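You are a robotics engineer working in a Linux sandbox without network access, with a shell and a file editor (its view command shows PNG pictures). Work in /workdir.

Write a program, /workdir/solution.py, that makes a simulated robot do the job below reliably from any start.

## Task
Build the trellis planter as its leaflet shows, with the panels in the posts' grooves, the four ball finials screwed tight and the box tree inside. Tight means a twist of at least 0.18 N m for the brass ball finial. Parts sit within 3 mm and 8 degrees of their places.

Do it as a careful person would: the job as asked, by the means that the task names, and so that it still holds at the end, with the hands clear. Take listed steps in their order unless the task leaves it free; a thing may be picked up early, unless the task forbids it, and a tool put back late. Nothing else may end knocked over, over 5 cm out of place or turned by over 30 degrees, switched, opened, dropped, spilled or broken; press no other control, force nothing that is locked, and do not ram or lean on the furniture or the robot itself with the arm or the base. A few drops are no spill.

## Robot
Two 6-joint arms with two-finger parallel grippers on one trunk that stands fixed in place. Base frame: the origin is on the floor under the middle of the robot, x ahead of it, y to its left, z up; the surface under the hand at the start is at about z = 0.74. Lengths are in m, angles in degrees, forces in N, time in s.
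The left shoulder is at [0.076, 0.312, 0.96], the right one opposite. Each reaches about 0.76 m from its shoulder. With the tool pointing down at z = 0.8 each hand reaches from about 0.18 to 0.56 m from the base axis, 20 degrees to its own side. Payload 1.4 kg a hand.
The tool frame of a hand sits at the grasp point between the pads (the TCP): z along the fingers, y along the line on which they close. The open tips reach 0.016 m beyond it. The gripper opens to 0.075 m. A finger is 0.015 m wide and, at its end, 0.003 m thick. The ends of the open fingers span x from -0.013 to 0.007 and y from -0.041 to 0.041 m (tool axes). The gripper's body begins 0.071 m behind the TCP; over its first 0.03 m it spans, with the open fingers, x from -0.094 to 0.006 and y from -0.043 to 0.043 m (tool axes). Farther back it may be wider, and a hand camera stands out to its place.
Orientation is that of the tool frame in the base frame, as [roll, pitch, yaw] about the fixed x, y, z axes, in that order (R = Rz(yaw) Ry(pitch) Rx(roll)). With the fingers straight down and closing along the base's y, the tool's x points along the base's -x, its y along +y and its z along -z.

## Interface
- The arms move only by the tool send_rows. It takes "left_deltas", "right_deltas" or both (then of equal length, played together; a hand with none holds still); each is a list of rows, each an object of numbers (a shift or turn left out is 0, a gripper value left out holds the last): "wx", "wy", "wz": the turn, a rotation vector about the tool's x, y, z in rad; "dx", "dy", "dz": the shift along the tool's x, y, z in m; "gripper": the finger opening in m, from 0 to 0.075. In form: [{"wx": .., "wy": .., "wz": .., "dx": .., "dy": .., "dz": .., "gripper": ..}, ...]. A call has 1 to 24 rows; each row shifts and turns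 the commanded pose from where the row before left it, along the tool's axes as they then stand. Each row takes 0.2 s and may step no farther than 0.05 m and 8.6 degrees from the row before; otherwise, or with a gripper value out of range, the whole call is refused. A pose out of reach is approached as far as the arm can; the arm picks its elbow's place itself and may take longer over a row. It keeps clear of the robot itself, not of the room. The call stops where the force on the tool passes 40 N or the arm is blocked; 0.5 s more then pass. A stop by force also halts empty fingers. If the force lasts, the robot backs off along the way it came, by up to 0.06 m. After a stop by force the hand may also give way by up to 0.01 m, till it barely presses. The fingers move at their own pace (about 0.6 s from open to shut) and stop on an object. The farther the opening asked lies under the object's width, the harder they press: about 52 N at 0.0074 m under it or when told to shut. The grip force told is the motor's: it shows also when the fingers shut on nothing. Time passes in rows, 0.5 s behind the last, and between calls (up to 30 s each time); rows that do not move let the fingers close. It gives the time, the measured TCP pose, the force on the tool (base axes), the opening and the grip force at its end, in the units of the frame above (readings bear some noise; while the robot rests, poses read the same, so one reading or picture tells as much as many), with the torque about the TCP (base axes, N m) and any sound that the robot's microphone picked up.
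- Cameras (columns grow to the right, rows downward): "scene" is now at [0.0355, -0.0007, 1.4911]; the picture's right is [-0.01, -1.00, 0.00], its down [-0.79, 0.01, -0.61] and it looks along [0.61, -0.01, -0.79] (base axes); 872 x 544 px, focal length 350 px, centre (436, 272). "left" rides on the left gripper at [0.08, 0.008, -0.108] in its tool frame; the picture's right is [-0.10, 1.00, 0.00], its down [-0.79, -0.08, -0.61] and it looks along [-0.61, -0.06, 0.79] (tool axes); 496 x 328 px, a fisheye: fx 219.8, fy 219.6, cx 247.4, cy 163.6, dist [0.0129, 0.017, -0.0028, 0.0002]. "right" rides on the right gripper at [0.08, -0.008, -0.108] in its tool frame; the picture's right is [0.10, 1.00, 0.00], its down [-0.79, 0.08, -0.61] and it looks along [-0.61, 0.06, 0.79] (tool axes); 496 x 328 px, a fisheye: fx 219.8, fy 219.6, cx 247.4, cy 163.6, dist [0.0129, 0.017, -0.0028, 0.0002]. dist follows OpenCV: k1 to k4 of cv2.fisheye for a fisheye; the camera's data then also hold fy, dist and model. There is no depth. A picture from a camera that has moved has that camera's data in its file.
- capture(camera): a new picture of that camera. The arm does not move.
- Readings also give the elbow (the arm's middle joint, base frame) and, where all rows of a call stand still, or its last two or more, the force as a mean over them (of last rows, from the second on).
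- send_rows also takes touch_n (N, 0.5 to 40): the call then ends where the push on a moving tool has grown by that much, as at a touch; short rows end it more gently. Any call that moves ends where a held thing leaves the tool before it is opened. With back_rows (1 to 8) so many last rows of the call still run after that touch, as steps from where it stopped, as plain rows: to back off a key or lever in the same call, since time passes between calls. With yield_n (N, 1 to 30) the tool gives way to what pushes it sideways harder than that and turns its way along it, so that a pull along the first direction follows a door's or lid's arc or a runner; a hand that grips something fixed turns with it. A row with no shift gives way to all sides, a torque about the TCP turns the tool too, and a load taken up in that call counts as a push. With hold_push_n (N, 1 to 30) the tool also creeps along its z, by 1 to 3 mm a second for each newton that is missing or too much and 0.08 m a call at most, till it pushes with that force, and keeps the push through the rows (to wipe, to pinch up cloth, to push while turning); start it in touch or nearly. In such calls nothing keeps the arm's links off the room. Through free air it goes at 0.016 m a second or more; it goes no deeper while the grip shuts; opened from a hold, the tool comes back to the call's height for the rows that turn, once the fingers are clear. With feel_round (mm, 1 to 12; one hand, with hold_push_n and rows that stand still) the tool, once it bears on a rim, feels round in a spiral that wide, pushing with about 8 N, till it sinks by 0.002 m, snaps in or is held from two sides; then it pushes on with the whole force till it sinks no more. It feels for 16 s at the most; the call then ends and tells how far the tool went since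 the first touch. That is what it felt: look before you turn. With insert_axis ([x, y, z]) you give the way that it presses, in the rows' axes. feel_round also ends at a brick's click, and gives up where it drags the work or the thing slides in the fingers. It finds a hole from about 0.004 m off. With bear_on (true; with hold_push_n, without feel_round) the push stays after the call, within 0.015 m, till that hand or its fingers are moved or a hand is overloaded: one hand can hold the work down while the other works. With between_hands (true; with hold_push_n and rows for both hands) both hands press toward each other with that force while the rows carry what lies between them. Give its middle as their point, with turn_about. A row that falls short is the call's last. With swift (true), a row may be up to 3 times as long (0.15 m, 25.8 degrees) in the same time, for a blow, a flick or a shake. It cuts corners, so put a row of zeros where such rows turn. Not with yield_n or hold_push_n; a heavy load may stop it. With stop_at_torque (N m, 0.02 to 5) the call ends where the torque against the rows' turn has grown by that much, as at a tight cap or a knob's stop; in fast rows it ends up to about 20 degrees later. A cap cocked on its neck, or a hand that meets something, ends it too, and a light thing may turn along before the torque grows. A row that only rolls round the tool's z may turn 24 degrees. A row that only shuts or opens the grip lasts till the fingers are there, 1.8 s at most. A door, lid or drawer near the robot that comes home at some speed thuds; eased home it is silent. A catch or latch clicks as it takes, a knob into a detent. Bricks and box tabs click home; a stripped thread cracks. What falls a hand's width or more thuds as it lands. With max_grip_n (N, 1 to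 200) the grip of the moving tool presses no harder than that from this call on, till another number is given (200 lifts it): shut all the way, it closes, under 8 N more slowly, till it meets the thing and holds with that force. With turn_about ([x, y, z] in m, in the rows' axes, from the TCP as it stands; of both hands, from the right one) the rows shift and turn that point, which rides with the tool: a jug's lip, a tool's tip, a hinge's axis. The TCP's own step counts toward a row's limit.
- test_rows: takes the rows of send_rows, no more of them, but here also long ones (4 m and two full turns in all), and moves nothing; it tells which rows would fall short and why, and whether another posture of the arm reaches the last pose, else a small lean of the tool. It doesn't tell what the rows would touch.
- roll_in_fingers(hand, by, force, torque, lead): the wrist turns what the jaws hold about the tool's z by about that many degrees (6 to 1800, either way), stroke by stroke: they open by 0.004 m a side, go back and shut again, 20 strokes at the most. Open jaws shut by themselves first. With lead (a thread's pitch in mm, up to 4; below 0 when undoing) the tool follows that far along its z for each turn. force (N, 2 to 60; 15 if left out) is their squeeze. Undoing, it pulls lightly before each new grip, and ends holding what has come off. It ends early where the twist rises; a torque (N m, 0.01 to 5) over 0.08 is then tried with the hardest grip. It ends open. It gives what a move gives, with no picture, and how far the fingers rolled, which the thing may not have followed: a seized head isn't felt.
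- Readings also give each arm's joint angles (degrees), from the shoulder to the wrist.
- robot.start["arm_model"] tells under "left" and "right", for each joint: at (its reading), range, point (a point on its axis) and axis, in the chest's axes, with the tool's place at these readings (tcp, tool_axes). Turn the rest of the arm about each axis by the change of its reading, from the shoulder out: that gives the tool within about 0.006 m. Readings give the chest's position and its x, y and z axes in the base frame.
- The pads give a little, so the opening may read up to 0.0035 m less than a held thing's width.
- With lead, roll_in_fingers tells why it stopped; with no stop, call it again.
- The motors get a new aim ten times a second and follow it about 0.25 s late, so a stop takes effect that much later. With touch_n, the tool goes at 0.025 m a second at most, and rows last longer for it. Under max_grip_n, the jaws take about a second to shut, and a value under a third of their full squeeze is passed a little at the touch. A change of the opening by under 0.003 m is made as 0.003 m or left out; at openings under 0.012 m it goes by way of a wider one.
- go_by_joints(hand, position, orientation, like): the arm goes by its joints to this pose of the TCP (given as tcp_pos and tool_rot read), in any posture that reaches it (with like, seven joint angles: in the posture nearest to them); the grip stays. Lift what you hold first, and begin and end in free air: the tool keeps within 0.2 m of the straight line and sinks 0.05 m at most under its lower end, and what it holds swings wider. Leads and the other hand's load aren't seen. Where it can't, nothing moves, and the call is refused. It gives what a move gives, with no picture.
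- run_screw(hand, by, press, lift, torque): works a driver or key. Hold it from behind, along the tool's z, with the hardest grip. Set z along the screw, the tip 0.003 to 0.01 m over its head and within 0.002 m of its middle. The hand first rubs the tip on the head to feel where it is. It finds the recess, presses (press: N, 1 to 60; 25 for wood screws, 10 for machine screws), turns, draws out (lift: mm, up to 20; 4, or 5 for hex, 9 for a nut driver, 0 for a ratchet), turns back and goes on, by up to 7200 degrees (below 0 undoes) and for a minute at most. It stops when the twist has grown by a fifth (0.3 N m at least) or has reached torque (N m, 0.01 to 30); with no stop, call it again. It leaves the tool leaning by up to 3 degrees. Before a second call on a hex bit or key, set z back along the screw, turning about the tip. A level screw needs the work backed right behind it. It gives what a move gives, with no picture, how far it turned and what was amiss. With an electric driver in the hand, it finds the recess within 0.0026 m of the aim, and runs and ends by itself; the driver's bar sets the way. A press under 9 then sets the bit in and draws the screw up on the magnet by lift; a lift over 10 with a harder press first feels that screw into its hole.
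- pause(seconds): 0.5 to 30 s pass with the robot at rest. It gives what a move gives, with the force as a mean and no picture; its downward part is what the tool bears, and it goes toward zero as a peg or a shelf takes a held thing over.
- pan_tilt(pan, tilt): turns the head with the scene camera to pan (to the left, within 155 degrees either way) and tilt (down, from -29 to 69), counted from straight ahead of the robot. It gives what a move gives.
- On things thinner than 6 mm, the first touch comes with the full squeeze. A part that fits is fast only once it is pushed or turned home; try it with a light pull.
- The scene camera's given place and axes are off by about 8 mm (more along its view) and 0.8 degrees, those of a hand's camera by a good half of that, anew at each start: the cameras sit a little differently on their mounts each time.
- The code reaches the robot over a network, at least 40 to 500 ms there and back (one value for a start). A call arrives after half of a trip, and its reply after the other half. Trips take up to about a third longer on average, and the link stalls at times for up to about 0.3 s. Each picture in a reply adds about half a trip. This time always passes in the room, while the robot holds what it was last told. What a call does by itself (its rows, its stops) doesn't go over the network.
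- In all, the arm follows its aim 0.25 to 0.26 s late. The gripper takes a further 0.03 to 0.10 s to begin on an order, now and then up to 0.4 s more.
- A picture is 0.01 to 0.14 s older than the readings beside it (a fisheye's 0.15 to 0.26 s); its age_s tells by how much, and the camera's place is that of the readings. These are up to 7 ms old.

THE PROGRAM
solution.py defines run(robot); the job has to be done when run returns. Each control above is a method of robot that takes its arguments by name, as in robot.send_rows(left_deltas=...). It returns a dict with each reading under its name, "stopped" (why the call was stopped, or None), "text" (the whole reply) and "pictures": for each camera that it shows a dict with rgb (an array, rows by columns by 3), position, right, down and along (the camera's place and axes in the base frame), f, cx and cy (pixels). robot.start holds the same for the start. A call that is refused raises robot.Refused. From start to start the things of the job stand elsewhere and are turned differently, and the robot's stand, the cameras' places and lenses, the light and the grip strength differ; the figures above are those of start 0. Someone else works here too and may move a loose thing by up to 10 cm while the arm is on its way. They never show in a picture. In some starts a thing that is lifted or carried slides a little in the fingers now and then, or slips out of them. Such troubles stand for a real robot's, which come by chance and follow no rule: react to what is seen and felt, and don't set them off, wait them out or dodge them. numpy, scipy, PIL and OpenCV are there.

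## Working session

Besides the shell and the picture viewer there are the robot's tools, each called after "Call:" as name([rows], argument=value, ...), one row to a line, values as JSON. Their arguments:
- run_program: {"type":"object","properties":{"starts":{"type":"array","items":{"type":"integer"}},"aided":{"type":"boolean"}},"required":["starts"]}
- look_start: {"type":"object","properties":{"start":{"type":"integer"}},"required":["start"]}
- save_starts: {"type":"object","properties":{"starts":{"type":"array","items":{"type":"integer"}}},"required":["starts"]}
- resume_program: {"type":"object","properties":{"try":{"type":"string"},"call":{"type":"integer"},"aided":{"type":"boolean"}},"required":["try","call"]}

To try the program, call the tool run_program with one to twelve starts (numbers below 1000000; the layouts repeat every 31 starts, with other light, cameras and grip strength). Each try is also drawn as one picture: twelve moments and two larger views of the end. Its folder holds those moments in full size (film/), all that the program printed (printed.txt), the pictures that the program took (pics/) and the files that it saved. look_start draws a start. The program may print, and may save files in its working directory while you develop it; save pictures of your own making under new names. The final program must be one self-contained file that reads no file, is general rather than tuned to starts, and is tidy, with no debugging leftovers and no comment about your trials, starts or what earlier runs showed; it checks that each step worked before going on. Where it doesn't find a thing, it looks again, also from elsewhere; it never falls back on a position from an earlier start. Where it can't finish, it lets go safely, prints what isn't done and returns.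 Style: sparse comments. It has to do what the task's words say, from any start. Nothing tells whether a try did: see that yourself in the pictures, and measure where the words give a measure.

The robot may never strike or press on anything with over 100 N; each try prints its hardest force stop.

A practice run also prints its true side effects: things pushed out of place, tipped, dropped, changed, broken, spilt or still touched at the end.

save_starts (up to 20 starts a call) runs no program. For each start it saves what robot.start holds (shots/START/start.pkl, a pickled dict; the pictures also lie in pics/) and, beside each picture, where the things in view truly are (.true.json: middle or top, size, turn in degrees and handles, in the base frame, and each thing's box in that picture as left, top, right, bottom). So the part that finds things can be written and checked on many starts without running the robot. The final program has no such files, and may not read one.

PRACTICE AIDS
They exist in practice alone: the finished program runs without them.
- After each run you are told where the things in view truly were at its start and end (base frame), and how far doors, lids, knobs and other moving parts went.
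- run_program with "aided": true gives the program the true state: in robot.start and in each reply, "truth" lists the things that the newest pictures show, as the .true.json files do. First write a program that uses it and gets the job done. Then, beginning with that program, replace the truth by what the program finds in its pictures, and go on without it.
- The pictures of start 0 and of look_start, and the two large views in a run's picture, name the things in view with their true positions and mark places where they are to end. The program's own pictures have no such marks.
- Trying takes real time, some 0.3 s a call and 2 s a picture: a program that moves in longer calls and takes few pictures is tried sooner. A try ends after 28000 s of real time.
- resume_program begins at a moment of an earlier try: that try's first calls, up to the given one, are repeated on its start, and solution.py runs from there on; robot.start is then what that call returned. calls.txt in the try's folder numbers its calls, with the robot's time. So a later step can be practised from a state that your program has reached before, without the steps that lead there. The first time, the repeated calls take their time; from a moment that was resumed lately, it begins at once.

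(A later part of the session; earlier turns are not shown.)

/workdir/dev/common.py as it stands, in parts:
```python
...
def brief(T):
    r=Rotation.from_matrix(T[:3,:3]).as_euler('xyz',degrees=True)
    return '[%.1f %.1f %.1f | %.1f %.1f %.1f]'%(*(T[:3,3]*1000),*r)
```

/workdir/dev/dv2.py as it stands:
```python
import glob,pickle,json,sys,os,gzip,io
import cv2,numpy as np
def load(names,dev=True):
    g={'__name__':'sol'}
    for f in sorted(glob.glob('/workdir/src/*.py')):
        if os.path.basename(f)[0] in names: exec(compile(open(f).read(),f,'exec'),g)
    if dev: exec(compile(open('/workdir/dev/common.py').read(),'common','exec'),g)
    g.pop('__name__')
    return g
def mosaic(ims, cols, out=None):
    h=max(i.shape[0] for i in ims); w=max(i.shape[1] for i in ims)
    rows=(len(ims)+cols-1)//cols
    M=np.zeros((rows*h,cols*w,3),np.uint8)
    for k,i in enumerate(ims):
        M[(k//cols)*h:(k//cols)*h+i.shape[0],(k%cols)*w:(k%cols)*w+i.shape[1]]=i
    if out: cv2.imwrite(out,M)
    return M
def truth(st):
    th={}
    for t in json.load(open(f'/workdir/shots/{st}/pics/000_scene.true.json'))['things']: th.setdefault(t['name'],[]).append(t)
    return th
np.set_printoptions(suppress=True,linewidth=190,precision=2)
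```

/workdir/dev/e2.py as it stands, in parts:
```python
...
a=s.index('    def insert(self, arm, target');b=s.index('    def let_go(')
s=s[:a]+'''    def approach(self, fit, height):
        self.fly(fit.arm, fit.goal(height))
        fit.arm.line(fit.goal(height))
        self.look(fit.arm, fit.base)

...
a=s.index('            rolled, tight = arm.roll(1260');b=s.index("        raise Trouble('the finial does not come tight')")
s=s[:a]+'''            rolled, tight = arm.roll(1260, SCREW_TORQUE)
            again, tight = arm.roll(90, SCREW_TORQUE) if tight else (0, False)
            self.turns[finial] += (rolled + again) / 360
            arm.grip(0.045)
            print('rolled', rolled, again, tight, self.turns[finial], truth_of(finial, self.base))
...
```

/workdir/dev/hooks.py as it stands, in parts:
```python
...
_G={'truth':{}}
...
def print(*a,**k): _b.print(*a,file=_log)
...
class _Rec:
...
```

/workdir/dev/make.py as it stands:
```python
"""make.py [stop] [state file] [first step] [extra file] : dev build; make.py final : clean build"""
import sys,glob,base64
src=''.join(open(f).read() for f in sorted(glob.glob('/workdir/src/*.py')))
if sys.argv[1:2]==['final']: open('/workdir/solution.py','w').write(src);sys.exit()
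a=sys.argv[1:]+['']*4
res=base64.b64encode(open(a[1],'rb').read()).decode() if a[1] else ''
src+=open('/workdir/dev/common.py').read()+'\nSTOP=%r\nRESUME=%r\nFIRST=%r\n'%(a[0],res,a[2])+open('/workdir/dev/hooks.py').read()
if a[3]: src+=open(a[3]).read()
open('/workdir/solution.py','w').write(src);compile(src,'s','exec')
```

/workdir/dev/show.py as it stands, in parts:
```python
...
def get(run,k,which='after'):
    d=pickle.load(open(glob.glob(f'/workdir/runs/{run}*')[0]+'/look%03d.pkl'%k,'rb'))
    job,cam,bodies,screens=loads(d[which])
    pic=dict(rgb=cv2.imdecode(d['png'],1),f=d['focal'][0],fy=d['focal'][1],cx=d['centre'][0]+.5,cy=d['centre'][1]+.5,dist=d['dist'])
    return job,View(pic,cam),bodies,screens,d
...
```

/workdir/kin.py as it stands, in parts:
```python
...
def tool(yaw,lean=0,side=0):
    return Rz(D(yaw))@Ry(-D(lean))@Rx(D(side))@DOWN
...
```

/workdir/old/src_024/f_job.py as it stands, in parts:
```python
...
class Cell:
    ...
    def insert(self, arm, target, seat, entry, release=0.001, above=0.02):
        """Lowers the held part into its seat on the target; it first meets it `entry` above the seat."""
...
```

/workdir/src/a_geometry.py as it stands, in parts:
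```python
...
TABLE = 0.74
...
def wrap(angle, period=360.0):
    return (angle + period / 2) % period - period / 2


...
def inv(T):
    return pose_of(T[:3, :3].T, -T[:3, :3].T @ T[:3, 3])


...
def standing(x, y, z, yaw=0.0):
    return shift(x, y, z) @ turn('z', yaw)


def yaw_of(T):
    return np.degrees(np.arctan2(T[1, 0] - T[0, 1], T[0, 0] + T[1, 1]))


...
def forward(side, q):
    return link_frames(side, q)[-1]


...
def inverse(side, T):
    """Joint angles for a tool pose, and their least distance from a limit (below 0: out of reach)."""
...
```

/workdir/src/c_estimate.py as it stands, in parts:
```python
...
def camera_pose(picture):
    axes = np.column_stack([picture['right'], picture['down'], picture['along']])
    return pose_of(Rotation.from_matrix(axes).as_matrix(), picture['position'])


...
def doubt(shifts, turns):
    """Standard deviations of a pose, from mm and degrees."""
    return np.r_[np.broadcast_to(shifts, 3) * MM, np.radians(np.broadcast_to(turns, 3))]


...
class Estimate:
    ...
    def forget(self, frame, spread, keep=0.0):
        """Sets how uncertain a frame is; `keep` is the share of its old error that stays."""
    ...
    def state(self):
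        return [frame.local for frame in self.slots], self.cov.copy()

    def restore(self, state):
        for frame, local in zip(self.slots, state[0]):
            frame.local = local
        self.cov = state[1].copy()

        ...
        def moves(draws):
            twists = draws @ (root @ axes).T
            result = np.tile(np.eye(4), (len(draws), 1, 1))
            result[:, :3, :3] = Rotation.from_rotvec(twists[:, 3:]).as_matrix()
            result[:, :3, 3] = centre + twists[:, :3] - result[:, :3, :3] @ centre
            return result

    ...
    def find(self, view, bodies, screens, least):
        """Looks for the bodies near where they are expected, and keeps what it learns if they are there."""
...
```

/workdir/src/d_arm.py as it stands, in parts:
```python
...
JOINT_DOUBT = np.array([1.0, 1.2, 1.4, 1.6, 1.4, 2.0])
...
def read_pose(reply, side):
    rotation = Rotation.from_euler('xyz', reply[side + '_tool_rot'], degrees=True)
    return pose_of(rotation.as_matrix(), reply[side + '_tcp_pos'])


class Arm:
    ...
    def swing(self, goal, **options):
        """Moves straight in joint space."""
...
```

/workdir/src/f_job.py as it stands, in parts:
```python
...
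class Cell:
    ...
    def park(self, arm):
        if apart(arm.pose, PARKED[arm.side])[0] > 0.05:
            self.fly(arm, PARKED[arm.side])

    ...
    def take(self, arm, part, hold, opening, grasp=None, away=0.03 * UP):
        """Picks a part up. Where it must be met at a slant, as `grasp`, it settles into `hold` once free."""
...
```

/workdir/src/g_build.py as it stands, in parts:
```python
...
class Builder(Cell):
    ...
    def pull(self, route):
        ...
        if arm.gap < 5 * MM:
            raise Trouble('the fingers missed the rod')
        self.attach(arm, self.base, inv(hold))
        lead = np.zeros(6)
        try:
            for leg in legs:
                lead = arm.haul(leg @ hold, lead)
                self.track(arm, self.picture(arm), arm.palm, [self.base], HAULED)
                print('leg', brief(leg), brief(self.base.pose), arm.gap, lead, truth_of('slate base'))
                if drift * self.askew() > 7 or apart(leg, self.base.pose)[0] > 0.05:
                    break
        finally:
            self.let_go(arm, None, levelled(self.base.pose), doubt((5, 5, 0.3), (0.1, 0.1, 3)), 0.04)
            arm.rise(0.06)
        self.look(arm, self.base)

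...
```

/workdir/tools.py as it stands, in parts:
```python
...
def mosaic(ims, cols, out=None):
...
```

View /workdir/v/a.png

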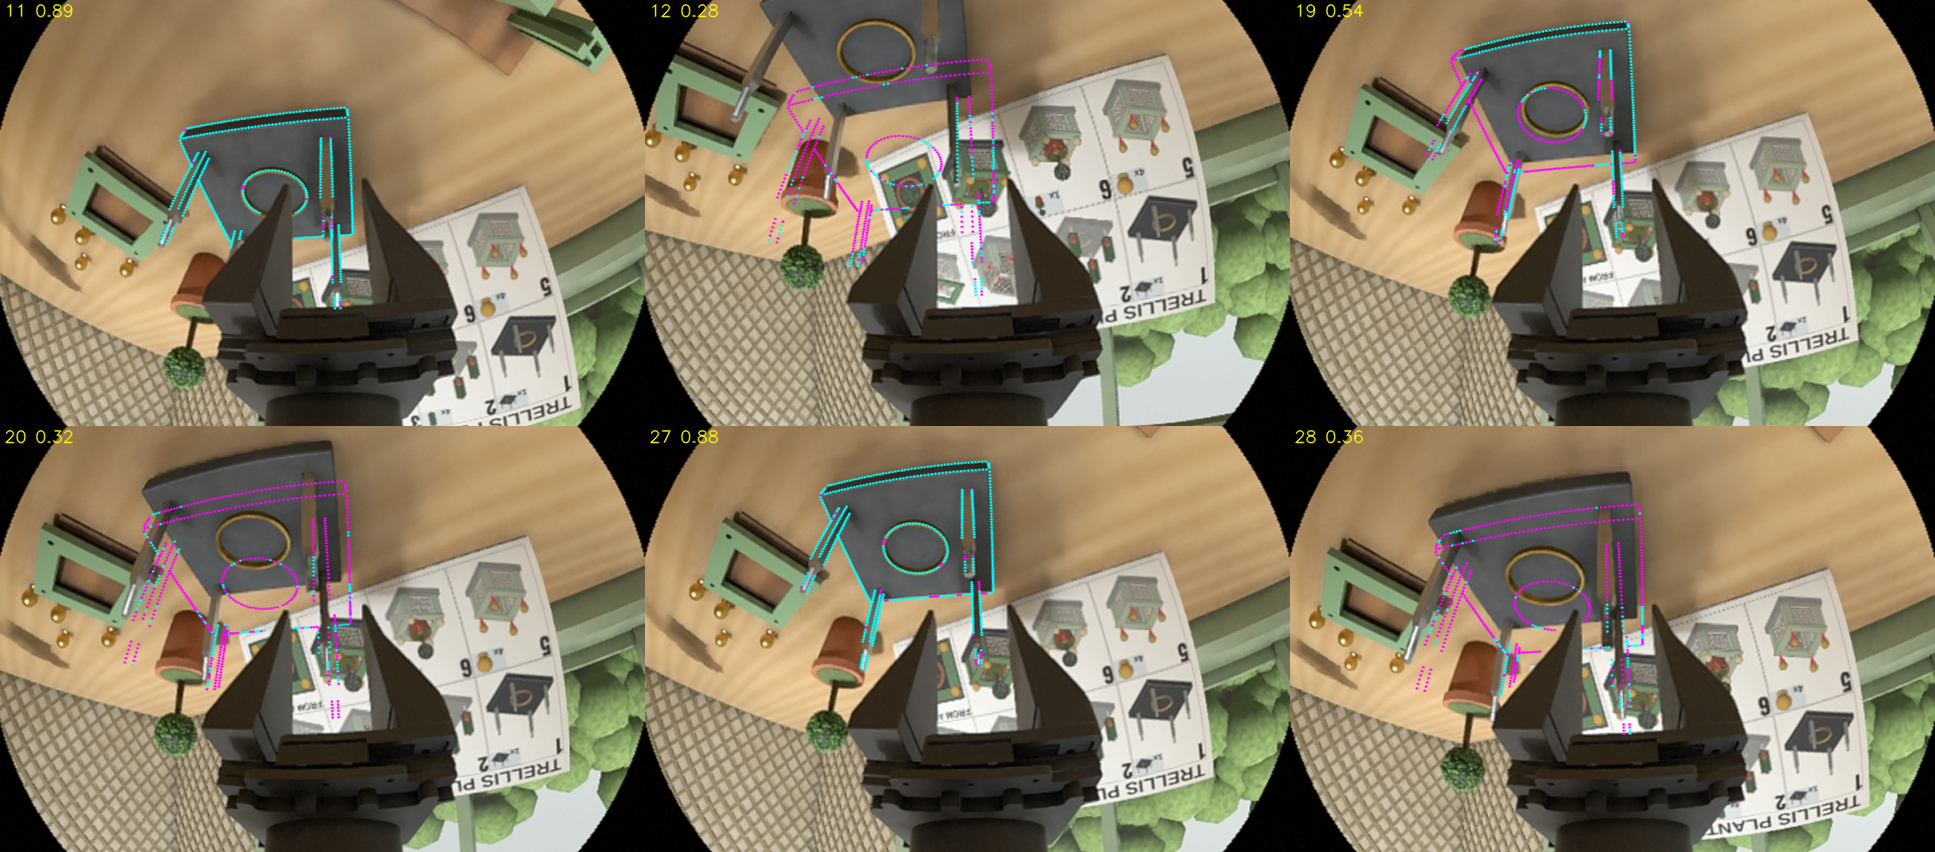

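```bash
cd /workdir/dev; cat > t10.py <<'E'
from dv2 import *
globals().update(load('abcdefg'))
from show import get
np.set_printoptions(suppress=True,linewidth=200,precision=1)
run=sys.argv[1]
fs=sorted(glob.glob(f'/workdir/runs/{run}/pics/*_left.json')+glob.glob(f'/workdir/runs/{run}/pics/*_right.json'))
imgs={f:None for f in fs}
for k in map(int,sys.argv[2:]):
    job,v,b,s,d=get(run,k)
    arm=[a for a in job.arms.values() if a.camera is v.camera][0]
    for f in fs:
        if arm.side in f:
            im=cv2.imread(f[:-4]+'png')[...,::-1]
            if np.abs(im.astype(float)-v.rgb).mean()<.01: break
    pic=json.load(open(f))
    T=camera_pose(pic)@inv(arm.housing.local)
    print(k,os.path.basename(f),'read at end of move',brief(forward(arm.side,arm.reading)),'at capture',brief(T),pic['age_s'],arm.reading)
E
python t10.py 026_start51 11 12 18 20 26 28; cat ../runs/026_start51/calls.txt | sed -n 17,46p | tr '\n' ';'
```

```text
11 024_left.json read at end of move [548.9 86.3 906.7 | -179.6 19.3 147.2] at capture [548.7 86.2 907.4 | -179.6 19.4 147.1] 0.197 [23.2 61.5 28.1 71.5 86.5 -9. ]
12 026_left.json read at end of move [577.3 68.7 894.8 | 180.0 30.6 147.5] at capture [575.7 69.1 893.5 | -180.0 30.3 147.6] 0.195 [23.3 53.  49.5 47.2 85.4 -7.9]
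18 037_left.json read at end of move [565.0 73.7 935.2 | -179.0 26.9 147.9] at capture [565.6 73.3 939.4 | -179.1 27.5 147.8] 0.208 [23.3 57.2 31.2 65.1 85.  -7.9]
20 039_left.json read at end of move [558.9 79.6 890.4 | -179.7 29.8 147.3] at capture [559.4 78.7 892.5 | -179.8 30.1 147.3] 0.203 [23.  47.2 60.7 42.7 84.9 -8.5]
26 050_left.json read at end of move [558.2 74.8 930.8 | -178.6 25.0 148.2] at capture [558.4 74.4 933.4 | -178.7 25.4 148.2] 0.212 [23.4 57.6 31.  66.8 85.1 -7.6]
28 052_left.json read at end of move [559.3 76.3 865.7 | -179.5 26.2 147.4] at capture [558.6 75.6 866.0 | -179.5 26.2 147.4] 0.218 [23.4 52.7 55.4 46.1 85.5 -8.3]
17 19.8 s pan_tilt;18 20.0 s capture;19 31.3 s send_rows;20 31.4 s capture;21 34.4 s send_rows;22 34.5 s capture;23 35.4 s capture;24 35.6 s capture;25 35.9 s capture;26 38.6 s send_rows;27 43.7 s send_rows;28 44.9 s pan_tilt;29 45.0 s capture;30 56.0 s send_rows;31 56.1 s capture;32 59.4 s send_rows;33 59.5 s capture;34 60.4 s capture;35 60.7 s capture;36 60.9 s capture;37 63.6 s send_rows;38 68.7 s send_rows;39 69.9 s pan_tilt;40 70.0 s capture;41 81.2 s send_rows;42 81.3 s capture;43 84.8 s send_rows;44 84.9 s capture;45 85.8 s capture;46 86.0 s capture;
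```

```bash
cd /workdir/dev; cat > t11.py <<'E'
from dv2 import *
globals().update(load('abcdefg'))
np.set_printoptions(suppress=True,linewidth=200,precision=1)
rows=[]
for f in sorted(glob.glob('/workdir/runs/02[346]*/moves.pkl')):
    T={}
    for l in open(f[:-9]+'calls.txt'):
        p=l.split()
        if p and p[0].isdigit(): T[int(p[0])]=(float(p[1]),p[3])
    for m in pickle.load(open(f,'rb')):
        g=m['path'][-1];s=m['side'];n=m['n'];N=len(m['path'])+3
        if N>24 or n not in T or T[n][1]!='send_rows': continue
        dt=T[n][0]-T[n-1][0]-N*.2-.5
        e=(forward(s,m['end'])[:3,3]-forward(s,g)[:3,3])*1000
        rows.append((-dt,f[14:25],n,s[0],N,'%.1f'%dt,m['start'],g,m['path'][:,2].min().round(1),e,m['held']))
rows=[r for r in rows if r[8]<40]
rows.sort(key=lambda r:r[0])
print(len(rows))
for r in rows[:30]: print(*r[1:])
E
python t11.py; grep -n "435\|444\|434\|443" ../runs/026_start45/calls.txt | head; python - <<'E'
import pickle
d=pickle.load(open('/workdir/shots/0/start.pkl','rb'));print(d.keys());print(d['arm_model']['left'])
print(d['text'][:2500])
E
```

```text
244
023_start29 218 l 22 14.2 [-37.6   3.6 100.6  76.1  89.9 -12.5] [  9.   62.9  26.4  60.  107.5  26.9] 26.4 [ 6.5 -0.5  7.3] None
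026_start55 19 l 24 6.6 [-37.8   3.9 100.5  75.4  90.  -13. ] [ 26.   54.4  38.   78.5  72.1 -62.6] 38.0 [-1.1  0.9 -3.6] None
026_start51 19 l 22 6.4 [-37.8   3.8 100.9  75.7  89.9 -13.2] [23.1 60.5 27.3 72.5 86.6 -9.4] 27.3 [  0.7  -0.5 -11.7] None
026_start51 41 l 22 6.3 [-37.7   4.2 100.8  75.8  90.1 -13.1] [23.1 57.8 32.4 70.1 86.6 -9.3] 32.4 [ -8.   3. -22.] None
026_start51 30 l 22 6.1 [-37.7   3.9 100.8  75.9  90.1 -13. ] [23.3 57.8 32.4 70.1 86.7 -9.1] 32.4 [ -4.1   2.5 -22.4] None
026_start46 19 l 22 5.9 [-37.9   4.  100.7  75.7  90.  -12.9] [23.5 56.5 34.9 68.9 86.7 -9.2] 34.9 [ 1.5 -0.5 -2.8] None
023_start29 427 r 8 5.7 [50.5 54.7 34.8 74.7 89.7  0.2] [50.5 56.8 28.2 79.2 89.7  0.2] 28.2 [-1.6 -1.9 -6.4] None
023_start3/ 18 l 10 4.2 [ 22.7  60.4  27.9  70.5  85.4 -12.4] [ 22.7  59.8  45.5  55.2  85.7 -11.8] 30.6 [-2.8  1.7 -6.7] None
023_start29 144 l 9 4.0 [ 11.8  56.7  34.4  81.   77.8 -55.3] [ 11.7  56.2  48.7  66.6  77.7 -55.2] 36.7 [-0.8  0.6 -1.4] None
023_start29 18 r 9 4.0 [26.5 61.7 30.2 62.2 97.8 16.1] [27.6 57.2 52.8 41.1 98.4 14.8] 34.3 [1.3 0.9 0.9] None
023_start29 220 l 10 4.0 [  9.1  63.4  24.6  59.6 107.5  27. ] [  8.9  67.4  32.1  49.7 107.3  26.4] 26.1 [-1.2 -0.3 -1.4] None
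023_start29 224 l 8 3.9 [  9.   68.8  33.7  48.1 107.3  26.8] [  9.1  67.7  38.2  43.4 107.5  26.7] 34.7 [-1.3  0.6 -1.5] None
023_start29 177 l 10 3.8 [ 10.7  60.4  26.9  70.3 103.1  30.5] [ 10.6  59.7  43.8  55.1 103.3  30.2] 29.5 [-0.9  0.5 -1.1] None
026_start53 451 r 19 3.7 [-37.5   4.  100.5  75.2  90.4 -12.4] [-13.5  60.1  30.6  59.3  90.    0. ] 30.6 [-0.7 -0.4 -3.3] None
023_start29 222 l 8 3.7 [  8.9  67.   33.3  49.  106.9  26.2] [  9.   67.6  34.3  47.3 107.5  26.7] 33.5 [ -3.4   1.1 -10.2] None
023_start29 210 l 8 3.6 [  9.1  67.2  33.8  47.8 107.5  26.4] [  8.9  67.4  38.8  43.  107.5  26.5] 34.7 [-3.3 -0.2 -8.2] None
023_start29 339 l 8 3.5 [ -9.4  64.9  31.   75.9  92.4 102.6] [ -9.3  65.2  32.9  73.5  92.2 102.6] 31.4 [-2.9  0.7 -6.4] None
023_start29 208 l 8 3.5 [  9.   67.6  31.9  49.7 107.4  26.1] [  9.1  67.2  35.1  46.9 107.6  26.5] 32.6 [1.  0.4 5.7] None
023_start29 229 l 13 3.5 [  9.   68.4  32.3  48.  107.5  26.5] [  9.3  55.1  28.   65.7 107.6  26.8] 28.0 [ 2.1  0.2 -6.6] post
023_start29 206 l 10 3.5 [  9.2  62.5  26.4  60.8 107.3  26.7] [  9.   67.4  31.9  49.8 107.4  26.3] 27.6 [ 0.  -0.5 -0.4] None
023_start0/ 204 l 9 3.4 [ 1.1 57.7 32.  75.3 88.  -8.1] [ 1.3 54.6 52.1 58.3 88.  -8.4] 35.4 [-2.3  0.2 -3.7] None
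023_start29 337 l 9 3.4 [ -9.4  57.1  34.7  79.8  91.9 102.8] [ -9.3  65.5  29.6  76.5  92.2 102.7] 29.6 [-1.3  0.7 -1.4] None
023_start29 347 l 14 3.4 [ -9.3  66.7  30.4  76.3  92.1 102.8] [-10.1  36.5  54.9  82.1  92.  102. ] 33.5 [ 1.1 -0.7  2.5] panel
023_start0/ 239 l 13 3.4 [ 1.5 53.9 58.3 38.  86.6 -6.5] [ 1.5 53.9 28.4 68.  86.6 -6.5] 28.4 [-0.  -0.   1.2] post
023_start3/ 220 l 13 3.2 [ 5.2 52.8 57.7 50.7 97.6 21. ] [ 5.2 52.1 28.8 80.3 97.6 21. ] 28.8 [0.3 0.3 1.8] post
023_start0/ 314 l 9 3.2 [-10.6  58.1  31.4  79.8 107.7  69.3] [-10.4  64.9  31.6  72.5 107.7  69.1] 31.6 [ 0.3  0.2 -2.1] None
023_start0/ 316 l 8 3.2 [-10.5  65.7  30.5  73.1 107.7  69.1] [-10.5  64.   36.1  69.  107.8  69.3] 31.8 [-0.  -0.2  0.4] None
023_start29 341 l 8 3.2 [ -9.3  65.3  34.   73.2  92.3 102.5] [ -9.3  64.4  38.5  68.7  92.2 102.8] 35.0 [-0.7  0.   2.6] None
023_start0/ 212 l 13 3.1 [ 1.3 54.6 54.1 56.5 88.1 -8.1] [ 1.3 47.1 37.3 80.9 88.1 -8.1] 37.3 [0.1 0.2 0.8] post
023_start9/ 205 l 13 3.1 [ 8.2 54.  56.4 50.2 94.5 12.1] [ 8.2 54.6 24.5 81.7 94.5 12.1] 24.5 [ 2.3 -0.  -8.4] post
207:207 443.4 s send_rows
208:208 443.8 s capture
434:434 950.9 s send_rows
435:435 956.3 s send_rows
443:443 967.2 s capture
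444:444 975.3 s send_rows
dict_keys(['stopped', 'text', 'time', 'left_tcp_pos', 'left_tool_rot', 'left_force', 'left_moment', 'left_finger_gap', 'left_finger_force', 'left_joint angles', 'left_elbow', 'right_tcp_pos', 'right_tool_rot', 'right_force', 'right_moment', 'right_finger_gap', 'right_finger_force', 'right_joint angles', 'right_elbow', 'chest position', 'chest axes', 'head pan, tilt', 'pictures', 'arm_model'])
{'at': [-37.4, 5.11, 0.0, 103.02, 71.94, 90.59, -36.83], 'range': [[-148.0, 173.0], [-88.0, 118.0], [0.0, 0.0], [2.0, 175.0], [-88.0, 88.0], [2.0, 178.0], [-118.0, 118.0]], 'point': [[0.06, 0.3, -0.0409], [0.0759, 0.3121, 0.0], [0.0759, 0.3121, 0.0], [0.0946, 0.3264, 0.263], [0.2944, 0.4792, 0.2437], [0.3257, 0.5031, 0.1697], [0.2941, 0.4794, 0.1344]], 'axis': [[0.0, 0.0, -1.0], [-0.6073, 0.7944, 0.0], [0.0, 0.0, 0.0], [-0.6073, 0.7944, 0.0], [-0.6073, 0.7944, 0.0], [0.7944, 0.6073, -0.0013], [0.0072, -0.0074, 0.9999]], 'slides': [False, False, False, False, False, False, False], 'tcp': [0.2491, 0.4799, 0.0038], 'tool_axes': [[-0.9999, -0.01, 0.0072], [-0.0099, 0.9999, 0.0075], [-0.0072, 0.0074, -0.9999]]}
time: 0.0
left_tcp_pos: [0.249, 0.4799, 0.9638]
left_tool_rot: [179.6, -0.4, -179.4]
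left_force: [0.2, -0.4, 0.2]
left_moment: [-0.01, 0.04, -0.03]
left_finger_gap: 0.075
left_finger_force: 0.1
left_joint angles: [-37.4, 5.1, 0.0, 103.0, 71.9, 90.6, -36.8]
left_elbow: [0.0949, 0.326, 1.2231]
right_tcp_pos: [0.2768, -0.4467, 0.9656]
right_tool_rot: [-179.8, -0.6, 179.5]
right_force: [0.4, 0.4, 0.3]
right_moment: [0.0, -0.03, -0.04]
right_finger_gap: 0.075
right_finger_force: 0.0
right_joint angles: [-29.2, 6.4, 0.0, 101.2, 72.8, 90.4, -28.7]
right_elbow: [0.103, -0.3239, 1.2221]
chest position: [-0.0, -0.0001, 0.9601]
chest axes: [[1.0, 0.0, 0.0], [0.0, 1.0, 0.0], [0.0, 0.0, 1.0]]
head pan, tilt: [-0.5, 52.1]
```

```bash
cd /workdir/dev; cat > t12.py <<'E'
from dv2 import *
globals().update(load('abcdefg'))
from show import get
import show
np.set_printoptions(suppress=True,linewidth=200,precision=1)
run=sys.argv[1]
for k in map(int,sys.argv[2:]):
    job,v,b,s,d=get(run,k)
    arm=[a for a in job.arms.values() if a.camera is v.camera][0]
    t=[t for t in d['truth'] if t['name']=='slate base'][0]
    base=job.base;y=yaw_of(base.pose)
    print('believed base',brief(base.pose),t['centre'],t['yaw'],end=' ')
    base.local=standing(*t['centre'][:2],TABLE,y+wrap(t['yaw']-y,90));job.estimate.forget(base,doubt(0.3,0.1))
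    best=None
    st=job.estimate.state()
    for e4 in (-8,-4,0,4,8):
        job.estimate.restore(st)
        arm.errors.local=np.array([0,0,0,e4,0,0.]);arm.tool.local=np.zeros(6);job.estimate.forget(arm.errors,JOINT_DOUBT*1.3)
        a=job.estimate.find(v,b,s,0)
        if best is None or a>best[0]: best=(a,arm.errors.local+arm.tool.local,arm.pose)
    print(k,'%.2f'%best[0],'errors',best[1],'reading',arm.reading,'true',brief(best[2]))
E
python t12.py 026_start51 11 12 18 20 26 28
```

```text
believed base [561.3 11.1 740.0 | -0.0 -0.0 -32.8] [0.563, 0.014, 0.807] -123.0 11 0.91 errors [-0.5  2.9  1.8  5.   1.1 -1.6] reading [23.2 61.5 28.1 71.5 86.5 -9. ] true [524.6 107.8 872.5 | -179.4 9.6 146.5]
believed base [561.3 11.1 740.0 | -0.0 -0.0 -32.8] [0.563, 0.014, 0.807] -123.0 12 0.87 errors [-0.8  0.7 -5.2  1.8  0.7 -0.9] reading [23.3 53.  49.5 47.2 85.4 -7.9] true [592.6 75.0 916.0 | 178.1 33.1 147.0]
believed base [561.5 11.2 740.0 | -0.0 0.0 -32.9] [0.563, 0.014, 0.807] -123.0 18 0.90 errors [-0.5  1.7  0.   3.5  1.1 -1.4] reading [23.3 57.2 31.2 65.1 85.  -7.9] true [554.6 89.2 916.3 | -179.9 21.6 147.3]
believed base [544.1 22.1 739.9 | -0.0 0.0 -33.1] [0.563, 0.014, 0.807] -123.0 20 0.85 errors [-0.7  3.1 -5.2  4.8  0.8 -1.6] reading [23.  47.2 60.7 42.7 84.9 -8.5] true [561.7 87.9 885.2 | 179.2 27.0 146.4]
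believed base [561.8 12.2 740.0 | -0.0 0.0 -33.0] [0.563, 0.014, 0.807] -123.0 26 0.90 errors [-0.5  0.3  3.2  1.5  1.1 -1.3] reading [23.4 57.6 31.  66.8 85.1 -7.6] true [547.3 90.8 910.8 | -179.5 20.0 147.6]
believed base [555.8 13.6 739.7 | 0.0 0.0 -33.0] [0.563, 0.014, 0.807] -123.0 28 0.85 errors [-0.6  3.5 -5.2  5.3  0.9 -1.6] reading [23.4 52.7 55.4 46.1 85.5 -8.3] true [558.5 87.6 855.5 | 179.7 22.4 146.8]
```

```bash
cd /workdir; cat > dev/x1.py <<'E'

def run(robot):
    np.set_printoptions(suppress=True,linewidth=200,precision=1)
    rec=_Rec(robot);job=Builder(rec);_G['job']=job
    def show(arm,tag):
        r=_G['last'];_b.print(tag,'t %.2f'%r['time'],np.array(r[arm.side+'_joint angles']),inverse(arm.side,read_pose(r,arm.side))[0],brief(read_pose(r,arm.side)),r[arm.side+'_force'],r[arm.side+'_moment'])
    for side,q in (('left',[23.1,60.5,27.3,72.5,86.6,-9.4]),('right',[-14,59.5,25,82,90,0])):
        arm=job.arms[side];job.park(arm);q=np.array(q)
        try: arm.swing(forward(side,q),opening=.04)
        except Trouble as e: _b.print(e)
        _b.print('goal',q,brief(forward(side,q)));show(arm,'end')
        for i in range(3):
            r=rec.capture(camera=side);_b.print('  cam',brief(camera_pose(r['pictures'][side])@inv(arm.housing.local)),[k for k in r if k!='text'][:5])
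        for i in range(2): rec.pause(seconds=.5);show(arm,'pause');rec.capture(camera=side)
        arm.take(_G['last']);job.park(arm)
E
python dev/make.py '' '' '' dev/x1.py
```

```text
(no output)
```

Call:
run_program(starts=[51,45], aided=true)

```text
start 51: the program ran to its end; ended at 38 s after 23 calls; force stops 0; side effects: none; picture: runs/027_start51/film.png
truly, at the start (base frame, m): slate base middle [0.563, 0.014, 0.807], turned -123.0 degrees; grooved corner post middle [0.397, 0.21, 0.791], turned -62.0 degrees; trellis panel middle [0.336, 0.325, 0.792], turned -62.0 degrees; grooved corner post middle [0.448, 0.238, 0.791], turned 28.0 degrees; trellis panel middle [0.387, 0.352, 0.792], turned -62.0 degrees; grooved corner post middle [0.499, 0.265, 0.791], turned 118.0 degrees; trellis panel middle [0.438, 0.38, 0.792], turned -62.0 degrees; grooved corner post middle [0.55, 0.293, 0.791], turned -152.0 degrees; trellis panel middle [0.489, 0.407, 0.792], turned -62.0 degrees; square top rim middle [0.453, -0.183, 0.762], turned -90.0 degrees; potted box tree middle [0.613, -0.191, 0.838], turned -91.0 degrees; brass ball finial middle [0.373, -0.294, 0.756], turned -124.0 degrees; brass ball finial middle [0.443, -0.419, 0.756], turned -62.0 degrees; brass ball finial middle [0.424, -0.309, 0.756], turned -59.0 degrees; brass ball finial middle [0.52, -0.329, 0.756], turned -95.0 degrees; panel rack middle [0.438, 0.318, 0.753], turned -62.0 degrees
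truly, at the end (base frame, m): slate base middle [0.563, 0.014, 0.807], turned -123.0 degrees; grooved corner post middle [0.397, 0.21, 0.791], turned -62.0 degrees; trellis panel middle [0.336, 0.325, 0.792], turned -62.0 degrees; grooved corner post middle [0.448, 0.238, 0.791], turned 28.0 degrees; trellis panel middle [0.387, 0.352, 0.792], turned -62.0 degrees; grooved corner post middle [0.499, 0.265, 0.791], turned 118.0 degrees; trellis panel middle [0.438, 0.38, 0.792], turned -62.0 degrees; grooved corner post middle [0.55, 0.293, 0.791], turned -152.0 degrees; trellis panel middle [0.489, 0.407, 0.792], turned -62.0 degrees; square top rim middle [0.453, -0.183, 0.762], turned -90.0 degrees; potted box tree middle [0.613, -0.191, 0.838], turned -91.0 degrees; brass ball finial middle [0.373, -0.294, 0.756], turned -124.0 degrees; brass ball finial middle [0.443, -0.419, 0.756], turned -62.0 degrees; brass ball finial middle [0.424, -0.309, 0.756], turned -59.0 degrees; brass ball finial middle [0.52, -0.329, 0.756], turned -95.0 degrees; panel rack middle [0.438, 0.318, 0.753], turned -62.0 degrees
goal [23.1 60.5 27.3 72.5 86.6 -9.4] [548.7 88.6 918.4 | -180.0 20.0 146.9]
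end t 9.80 [23.2 60.5  0.  25.6 69.5 86.4 -9.2] [23.2 60.2 26.1 69.2 86.4 -9.1] [564.2 80.5 929.6 | 179.4 24.7 146.8] [-4.5, 1.7, -0.6] [-0.06, -0.18, 0.0]
  cam [564.5 80.2 929.7 | 179.4 24.7 146.7] ['stopped', 'taken', 'truth', 'pictures']
  cam [563.1 80.4 926.4 | 179.5 24.2 146.8] ['stopped', 'taken', 'truth', 'pictures']
  cam [559.6 81.9 919.8 | 179.7 22.9 146.9] ['stopped', 'taken', 'truth', 'pictures']
pause t 11.60 [23.2 60.8  0.  33.  69.5 86.4 -9.2] [23.1 60.9 32.8 69.6 86.4 -9.1] [543.0 89.8 889.7 | -179.2 17.1 147.3] [-24.6, 11.7, -8.9] [-0.08, -0.2, 0.0]
pause t 13.00 [23.2 60.8  0.  32.9 69.5 86.4 -9.2] [23.1 60.9 32.7 69.6 86.4 -9.1] [543.0 89.8 889.8 | -179.2 17.1 147.3] [-25.2, 10.8, -9.1] [-0.09, -0.18, 0.03]
goal [-14.   59.5  25.   82.   90.    0. ] [544.1 -420.7 933.3 | 180.0 13.5 166.0]
end t 30.10 [-13.9  61.4   0.   25.   82.6  89.8   0.1] [-13.9  61.3  25.2  82.4  89.8   0.1] [541.0 -418.5 917.7 | 179.8 11.1 166.0] [0.5, 0.0, -0.7] [-0.01, 0.04, -0.01]
  cam [541.3 -418.6 917.7 | 179.7 11.1 166.0] ['stopped', 'taken', 'truth', 'pictures']
  cam [541.3 -418.7 917.7 | 179.7 11.1 166.0] ['stopped', 'taken', 'truth', 'pictures']
  cam [541.3 -418.7 917.7 | 179.7 11.1 166.0] ['stopped', 'taken', 'truth', 'pictures']
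pause t 31.90 [-13.9  61.3   0.   25.   82.6  89.8   0.1] [-13.9  61.5  24.6  82.8  89.8   0.1] [541.1 -418.7 918.0 | 179.8 11.1 166.0] [2.1, -0.1, -0.3] [-0.01, 0.02, -0.03]
pause t 33.30 [-13.9  61.4   0.   24.9  82.6  89.8   0.1] [-13.9  61.2  25.2  82.4  89.8   0.1] [541.2 -418.6 918.2 | 179.8 11.2 166.0] [3.0, -1.0, -0.1] [0.07, 0.07, 0.02]

start 45: the program ran to its end; ended at 45 s after 24 calls; force stops 0; side effects: none; picture: runs/027_start45/film.png
truly, at the start (base frame, m): slate base middle [0.537, -0.002, 0.807], turned -107.0 degrees; grooved corner post middle [0.425, 0.201, 0.791], turned -94.0 degrees; trellis panel middle [0.434, 0.331, 0.792], turned -94.0 degrees; grooved corner post middle [0.483, 0.197, 0.791], turned -4.0 degrees; trellis panel middle [0.492, 0.326, 0.792], turned -94.0 degrees; grooved corner post middle [0.541, 0.193, 0.791], turned 86.0 degrees; trellis panel middle [0.55, 0.322, 0.792], turned -94.0 degrees; grooved corner post middle [0.599, 0.188, 0.791], turned 176.0 degrees; trellis panel middle [0.608, 0.318, 0.792], turned -94.0 degrees; square top rim middle [0.515, -0.203, 0.762], turned -88.0 degrees; potted box tree middle [0.676, -0.191, 0.838], turned -80.0 degrees; brass ball finial middle [0.327, -0.205, 0.756], turned -58.0 degrees; brass ball finial middle [0.384, -0.269, 0.756], turned -109.0 degrees; brass ball finial middle [0.544, -0.342, 0.756], turned -69.0 degrees; brass ball finial middle [0.603, -0.413, 0.756], turned -53.0 degrees; rim rest middle [0.515, -0.203, 0.748], turned -88.0 degrees
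truly, at the end (base frame, m): slate base middle [0.537, -0.002, 0.807], turned -107.0 degrees; grooved corner post middle [0.425, 0.201, 0.791], turned -94.0 degrees; trellis panel middle [0.434, 0.331, 0.792], turned -94.0 degrees; grooved corner post middle [0.483, 0.197, 0.791], turned -4.0 degrees; trellis panel middle [0.492, 0.326, 0.792], turned -94.0 degrees; grooved corner post middle [0.541, 0.193, 0.791], turned 86.0 degrees; trellis panel middle [0.55, 0.322, 0.792], turned -94.0 degrees; grooved corner post middle [0.599, 0.188, 0.791], turned 176.0 degrees; trellis panel middle [0.608, 0.318, 0.792], turned -94.0 degrees; square top rim middle [0.515, -0.203, 0.762], turned -88.0 degrees; potted box tree middle [0.676, -0.191, 0.838], turned -80.0 degrees; brass ball finial middle [0.327, -0.205, 0.756], turned -58.0 degrees; brass ball finial middle [0.384, -0.269, 0.756], turned -109.0 degrees; brass ball finial middle [0.544, -0.342, 0.756], turned -69.0 degrees; brass ball finial middle [0.603, -0.413, 0.756], turned -53.0 degrees; glass drip pan middle [0.433, 0.555, 0.75], turned -90.0 degrees
goal [23.1 60.5 27.3 72.5 86.6 -9.4] [548.7 88.6 918.4 | -180.0 20.0 146.9]
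end t 10.40 [23.2 61.9  0.  26.9 72.5 86.6 -9.2] [23.2 61.8 27.1 72.4 86.6 -9.2] [548.2 87.5 907.8 | -179.8 19.0 147.0] [3.0, -1.2, -0.6] [0.01, 0.03, -0.01]
  cam [547.0 87.6 906.0 | -179.7 18.6 147.1] ['stopped', 'taken', 'truth', 'pictures']
  cam [546.1 88.1 904.5 | -179.6 18.2 147.1] ['stopped', 'taken', 'truth', 'pictures']
  cam [546.2 88.1 904.6 | -179.6 18.2 147.1] ['stopped', 'taken', 'truth', 'pictures']
pause t 13.30 [23.2 61.8  0.  27.8 72.4 86.6 -9.2] [23.2 61.6 28.1 72.3 86.6 -9.2] [546.0 88.6 904.5 | -179.6 18.3 147.1] [5.0, -2.2, 1.5] [0.03, 0.03, 0.02]
pause t 15.10 [23.2 61.8  0.  27.8 72.4 86.6 -9.2] [23.2 61.7 28.  72.3 86.6 -9.2] [546.0 88.6 904.6 | -179.6 18.3 147.1] [3.1, -1.7, 0.3] [0.03, 0.05, -0.02]
goal [-14.   59.5  25.   82.   90.    0. ] [544.1 -420.7 933.3 | 180.0 13.5 166.0]
end t 33.20 [-14.1  59.1   0.   25.2  70.1  89.7   0.1] [-14.   59.   25.4  70.   89.6   0. ] [592.3 -432.0 943.9 | 179.6 25.6 165.9] [-0.5, -0.1, -0.6] [-0.11, -0.47, 0.0]
  cam [588.3 -430.8 934.1 | 179.6 23.9 165.8] ['stopped', 'taken', 'truth', 'pictures']
  cam [588.1 -430.6 933.5 | 179.6 23.8 165.8] ['stopped', 'taken', 'truth', 'pictures']
  cam [584.9 -430.0 928.2 | 179.6 22.7 165.8] ['stopped', 'taken', 'truth', 'pictures']
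pause t 36.00 [-14.   58.4   0.   34.   69.3  89.7   0.1] [-14.1  58.4  33.9  69.4  89.6   0. ] [570.3 -426.9 906.2 | 179.6 18.3 165.9] [-28.4, 6.1, -10.5] [-0.14, -0.54, -0.01]
pause t 37.80 [-14.   58.4   0.   34.   69.3  89.7   0.1] [-14.1  58.2  34.4  69.   89.6   0. ] [570.4 -426.8 906.2 | 179.6 18.4 165.9] [-28.6, 6.6, -12.2] [-0.09, -0.55, 0.01]
```

```bash
cd /workdir; ls runs/027_start51/pics runs/027_start51/film runs/027_start45/pics runs/027_start45/film| grep -v json | tr '\n' ' '; cat runs/027_start51/log.txt runs/027_start45/log.txt; python - <<'E'
import cv2,glob,sys
sys.path.insert(0,'dev');from dv2 import mosaic
L=sorted(glob.glob('runs/027_start51/pics/*_left.png'))[1:6];R=sorted(glob.glob('runs/027_start45/pics/*_right.png'))[1:6]
mosaic([cv2.resize(cv2.imread(f),None,fx=.78,fy=.78) for f in L+R],5,'v/a.png')
E
```

```text
runs/027_start45/film: 00_0s.png 01_5s.png 02_5s.png 03_10s.png 04_15s.png 05_24s.png 06_24s.png 07_29s.png 08_34s.png 09_41s.png 10_41s.png 11_45s.png  runs/027_start45/pics: 000_left.png 000_right.png 000_scene.png 006_left.png 007_left.png 008_left.png 010_left.png 012_left.png 021_right.png 022_right.png 024_right.png 026_right.png 028_right.png  runs/027_start51/film: 00_0s.png 01_10s.png 02_10s.png 03_16s.png 04_21s.png 05_21s.png 06_26s.png 07_26s.png 08_32s.png 09_38s.png 10_38s.png 11_38s.png  runs/027_start51/pics: 000_left.png 000_right.png 000_scene.png 005_left.png 006_left.png 007_left.png 009_left.png 011_left.png 020_right.png 021_right.png 022_right.png 025_right.png 027_right.png 
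```

View /workdir/v/a.png

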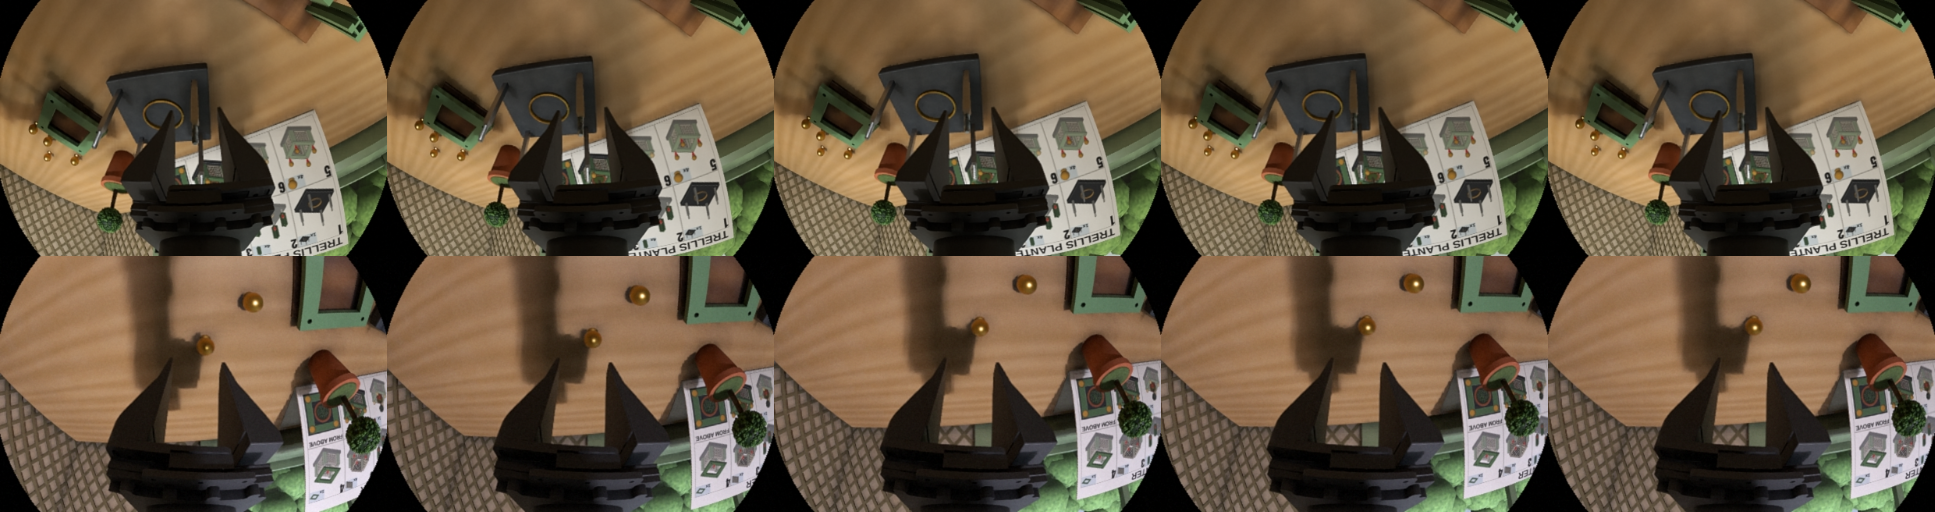

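View /workdir/runs/027_start45/film.png

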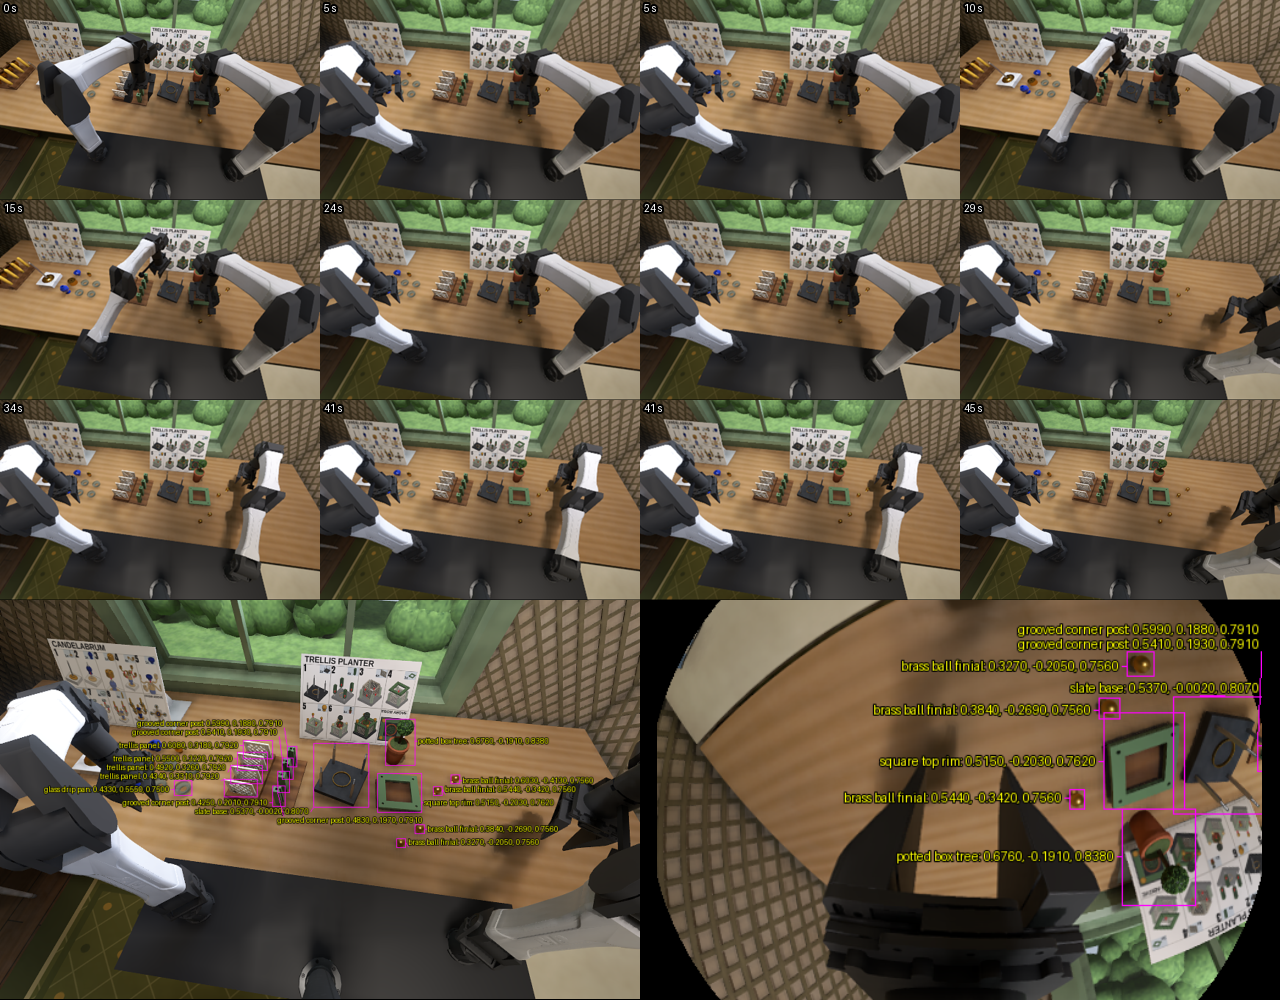

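```bash
cd /workdir/dev; python show.py 026_start49 280 282 -s 1.9 -c 2; cp ../v/a.png ../v/b.png; python show.py 026_start50 201 203 -s 1.9 -c 2; python -c "
import cv2;cv2.imwrite('../v/a.png',cv2.vconcat([cv2.imread('../v/b.png'),cv2.imread('../v/a.png')]))"; grep -h "left errors\|right errors" ../runs/02[46]*/log.txt | cut -c1-62
```

```text
left errors [-3.009  0.77   0.057  2.826 -1.378  1.816] fricti
right errors [ 1.83  -0.416  0.843 -3.311 -0.313  1.289] frict
left errors [ 0.791  0.208 -0.074  2.24  -0.545  1.337] fricti
right errors [-1.733  0.089  1.431  4.281  1.109  2.159] frict
left errors [-1.882  0.146  0.096  0.843 -1.03  -3.896] fricti
right errors [ 1.304 -0.007  0.023 -2.422 -0.415  0.326] frict
left errors [-0.032 -0.232  0.312 -0.725  2.572  0.204] fricti
right errors [ 0.773  0.109 -0.153 -2.129 -0.57  -1.776] frict
left errors [ 2.01   0.089 -0.516 -0.746  1.696 -2.623] fricti
right errors [-1.871  1.037  0.002  4.547  0.739  5.063] frict
left errors [ 0.845 -0.133  0.266  0.691  1.839  0.427] fricti
right errors [-0.405  0.338 -0.238  2.125  1.079  1.543] frict
left errors [-0.828  0.448 -0.418  1.137 -1.167 -1.103] fricti
right errors [ 0.302 -0.432  0.388 -0.294  0.37   0.752] frict
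left errors [-0.048  1.517  2.043  3.841  1.446 -1.113] fricti
right errors [0. 0. 0. 0. 0. 0.] friction [0.402 1.254 0.927 0
left errors [-2.818  0.503 -0.078  2.909 -0.38   0.122] fricti
right errors [ 3.188 -0.322  0.031 -3.822  1.377 -1.205] frict
left errors [ 1.425 -0.261  0.137 -1.684  1.055  1.34 ] fricti
right errors [-0.704  0.192  0.244  1.008  1.199 -2.71 ] frict
left errors [ 0.589 -0.036  0.016 -0.341  1.336  1.815] fricti
right errors [-0.793  0.458 -0.351  1.736  1.461  0.455] frict
left errors [ 0.446  0.547 -0.644  1.564  2.188  3.291] fricti
right errors [-0.304 -0.117  0.709  0.141 -0.741 -3.308] frictTraceback (most recent call last):
  File "/workdir/dev/show.py", line 14, in <module>
    job,v,bodies,screens,d=get(a.run,k,'after')
                           ~~~^^^^^^^^^^^^^^^^^
  File "/workdir/dev/show.py", line 6, in get
    d=pickle.load(open(glob.glob(f'/workdir/runs/{run}*')[0]+'/look%03d.pkl'%k,'rb'))
                  ~~~~^^^^^^^^^^^^^^^^^^^^^^^^^^^^^^^^^^^^^^^^^^^^^^^^^^^^^^^^^^^^^^
FileNotFoundError: [Errno 2] No such file or directory: '/workdir/runs/026_start50/look203.pkl'
```

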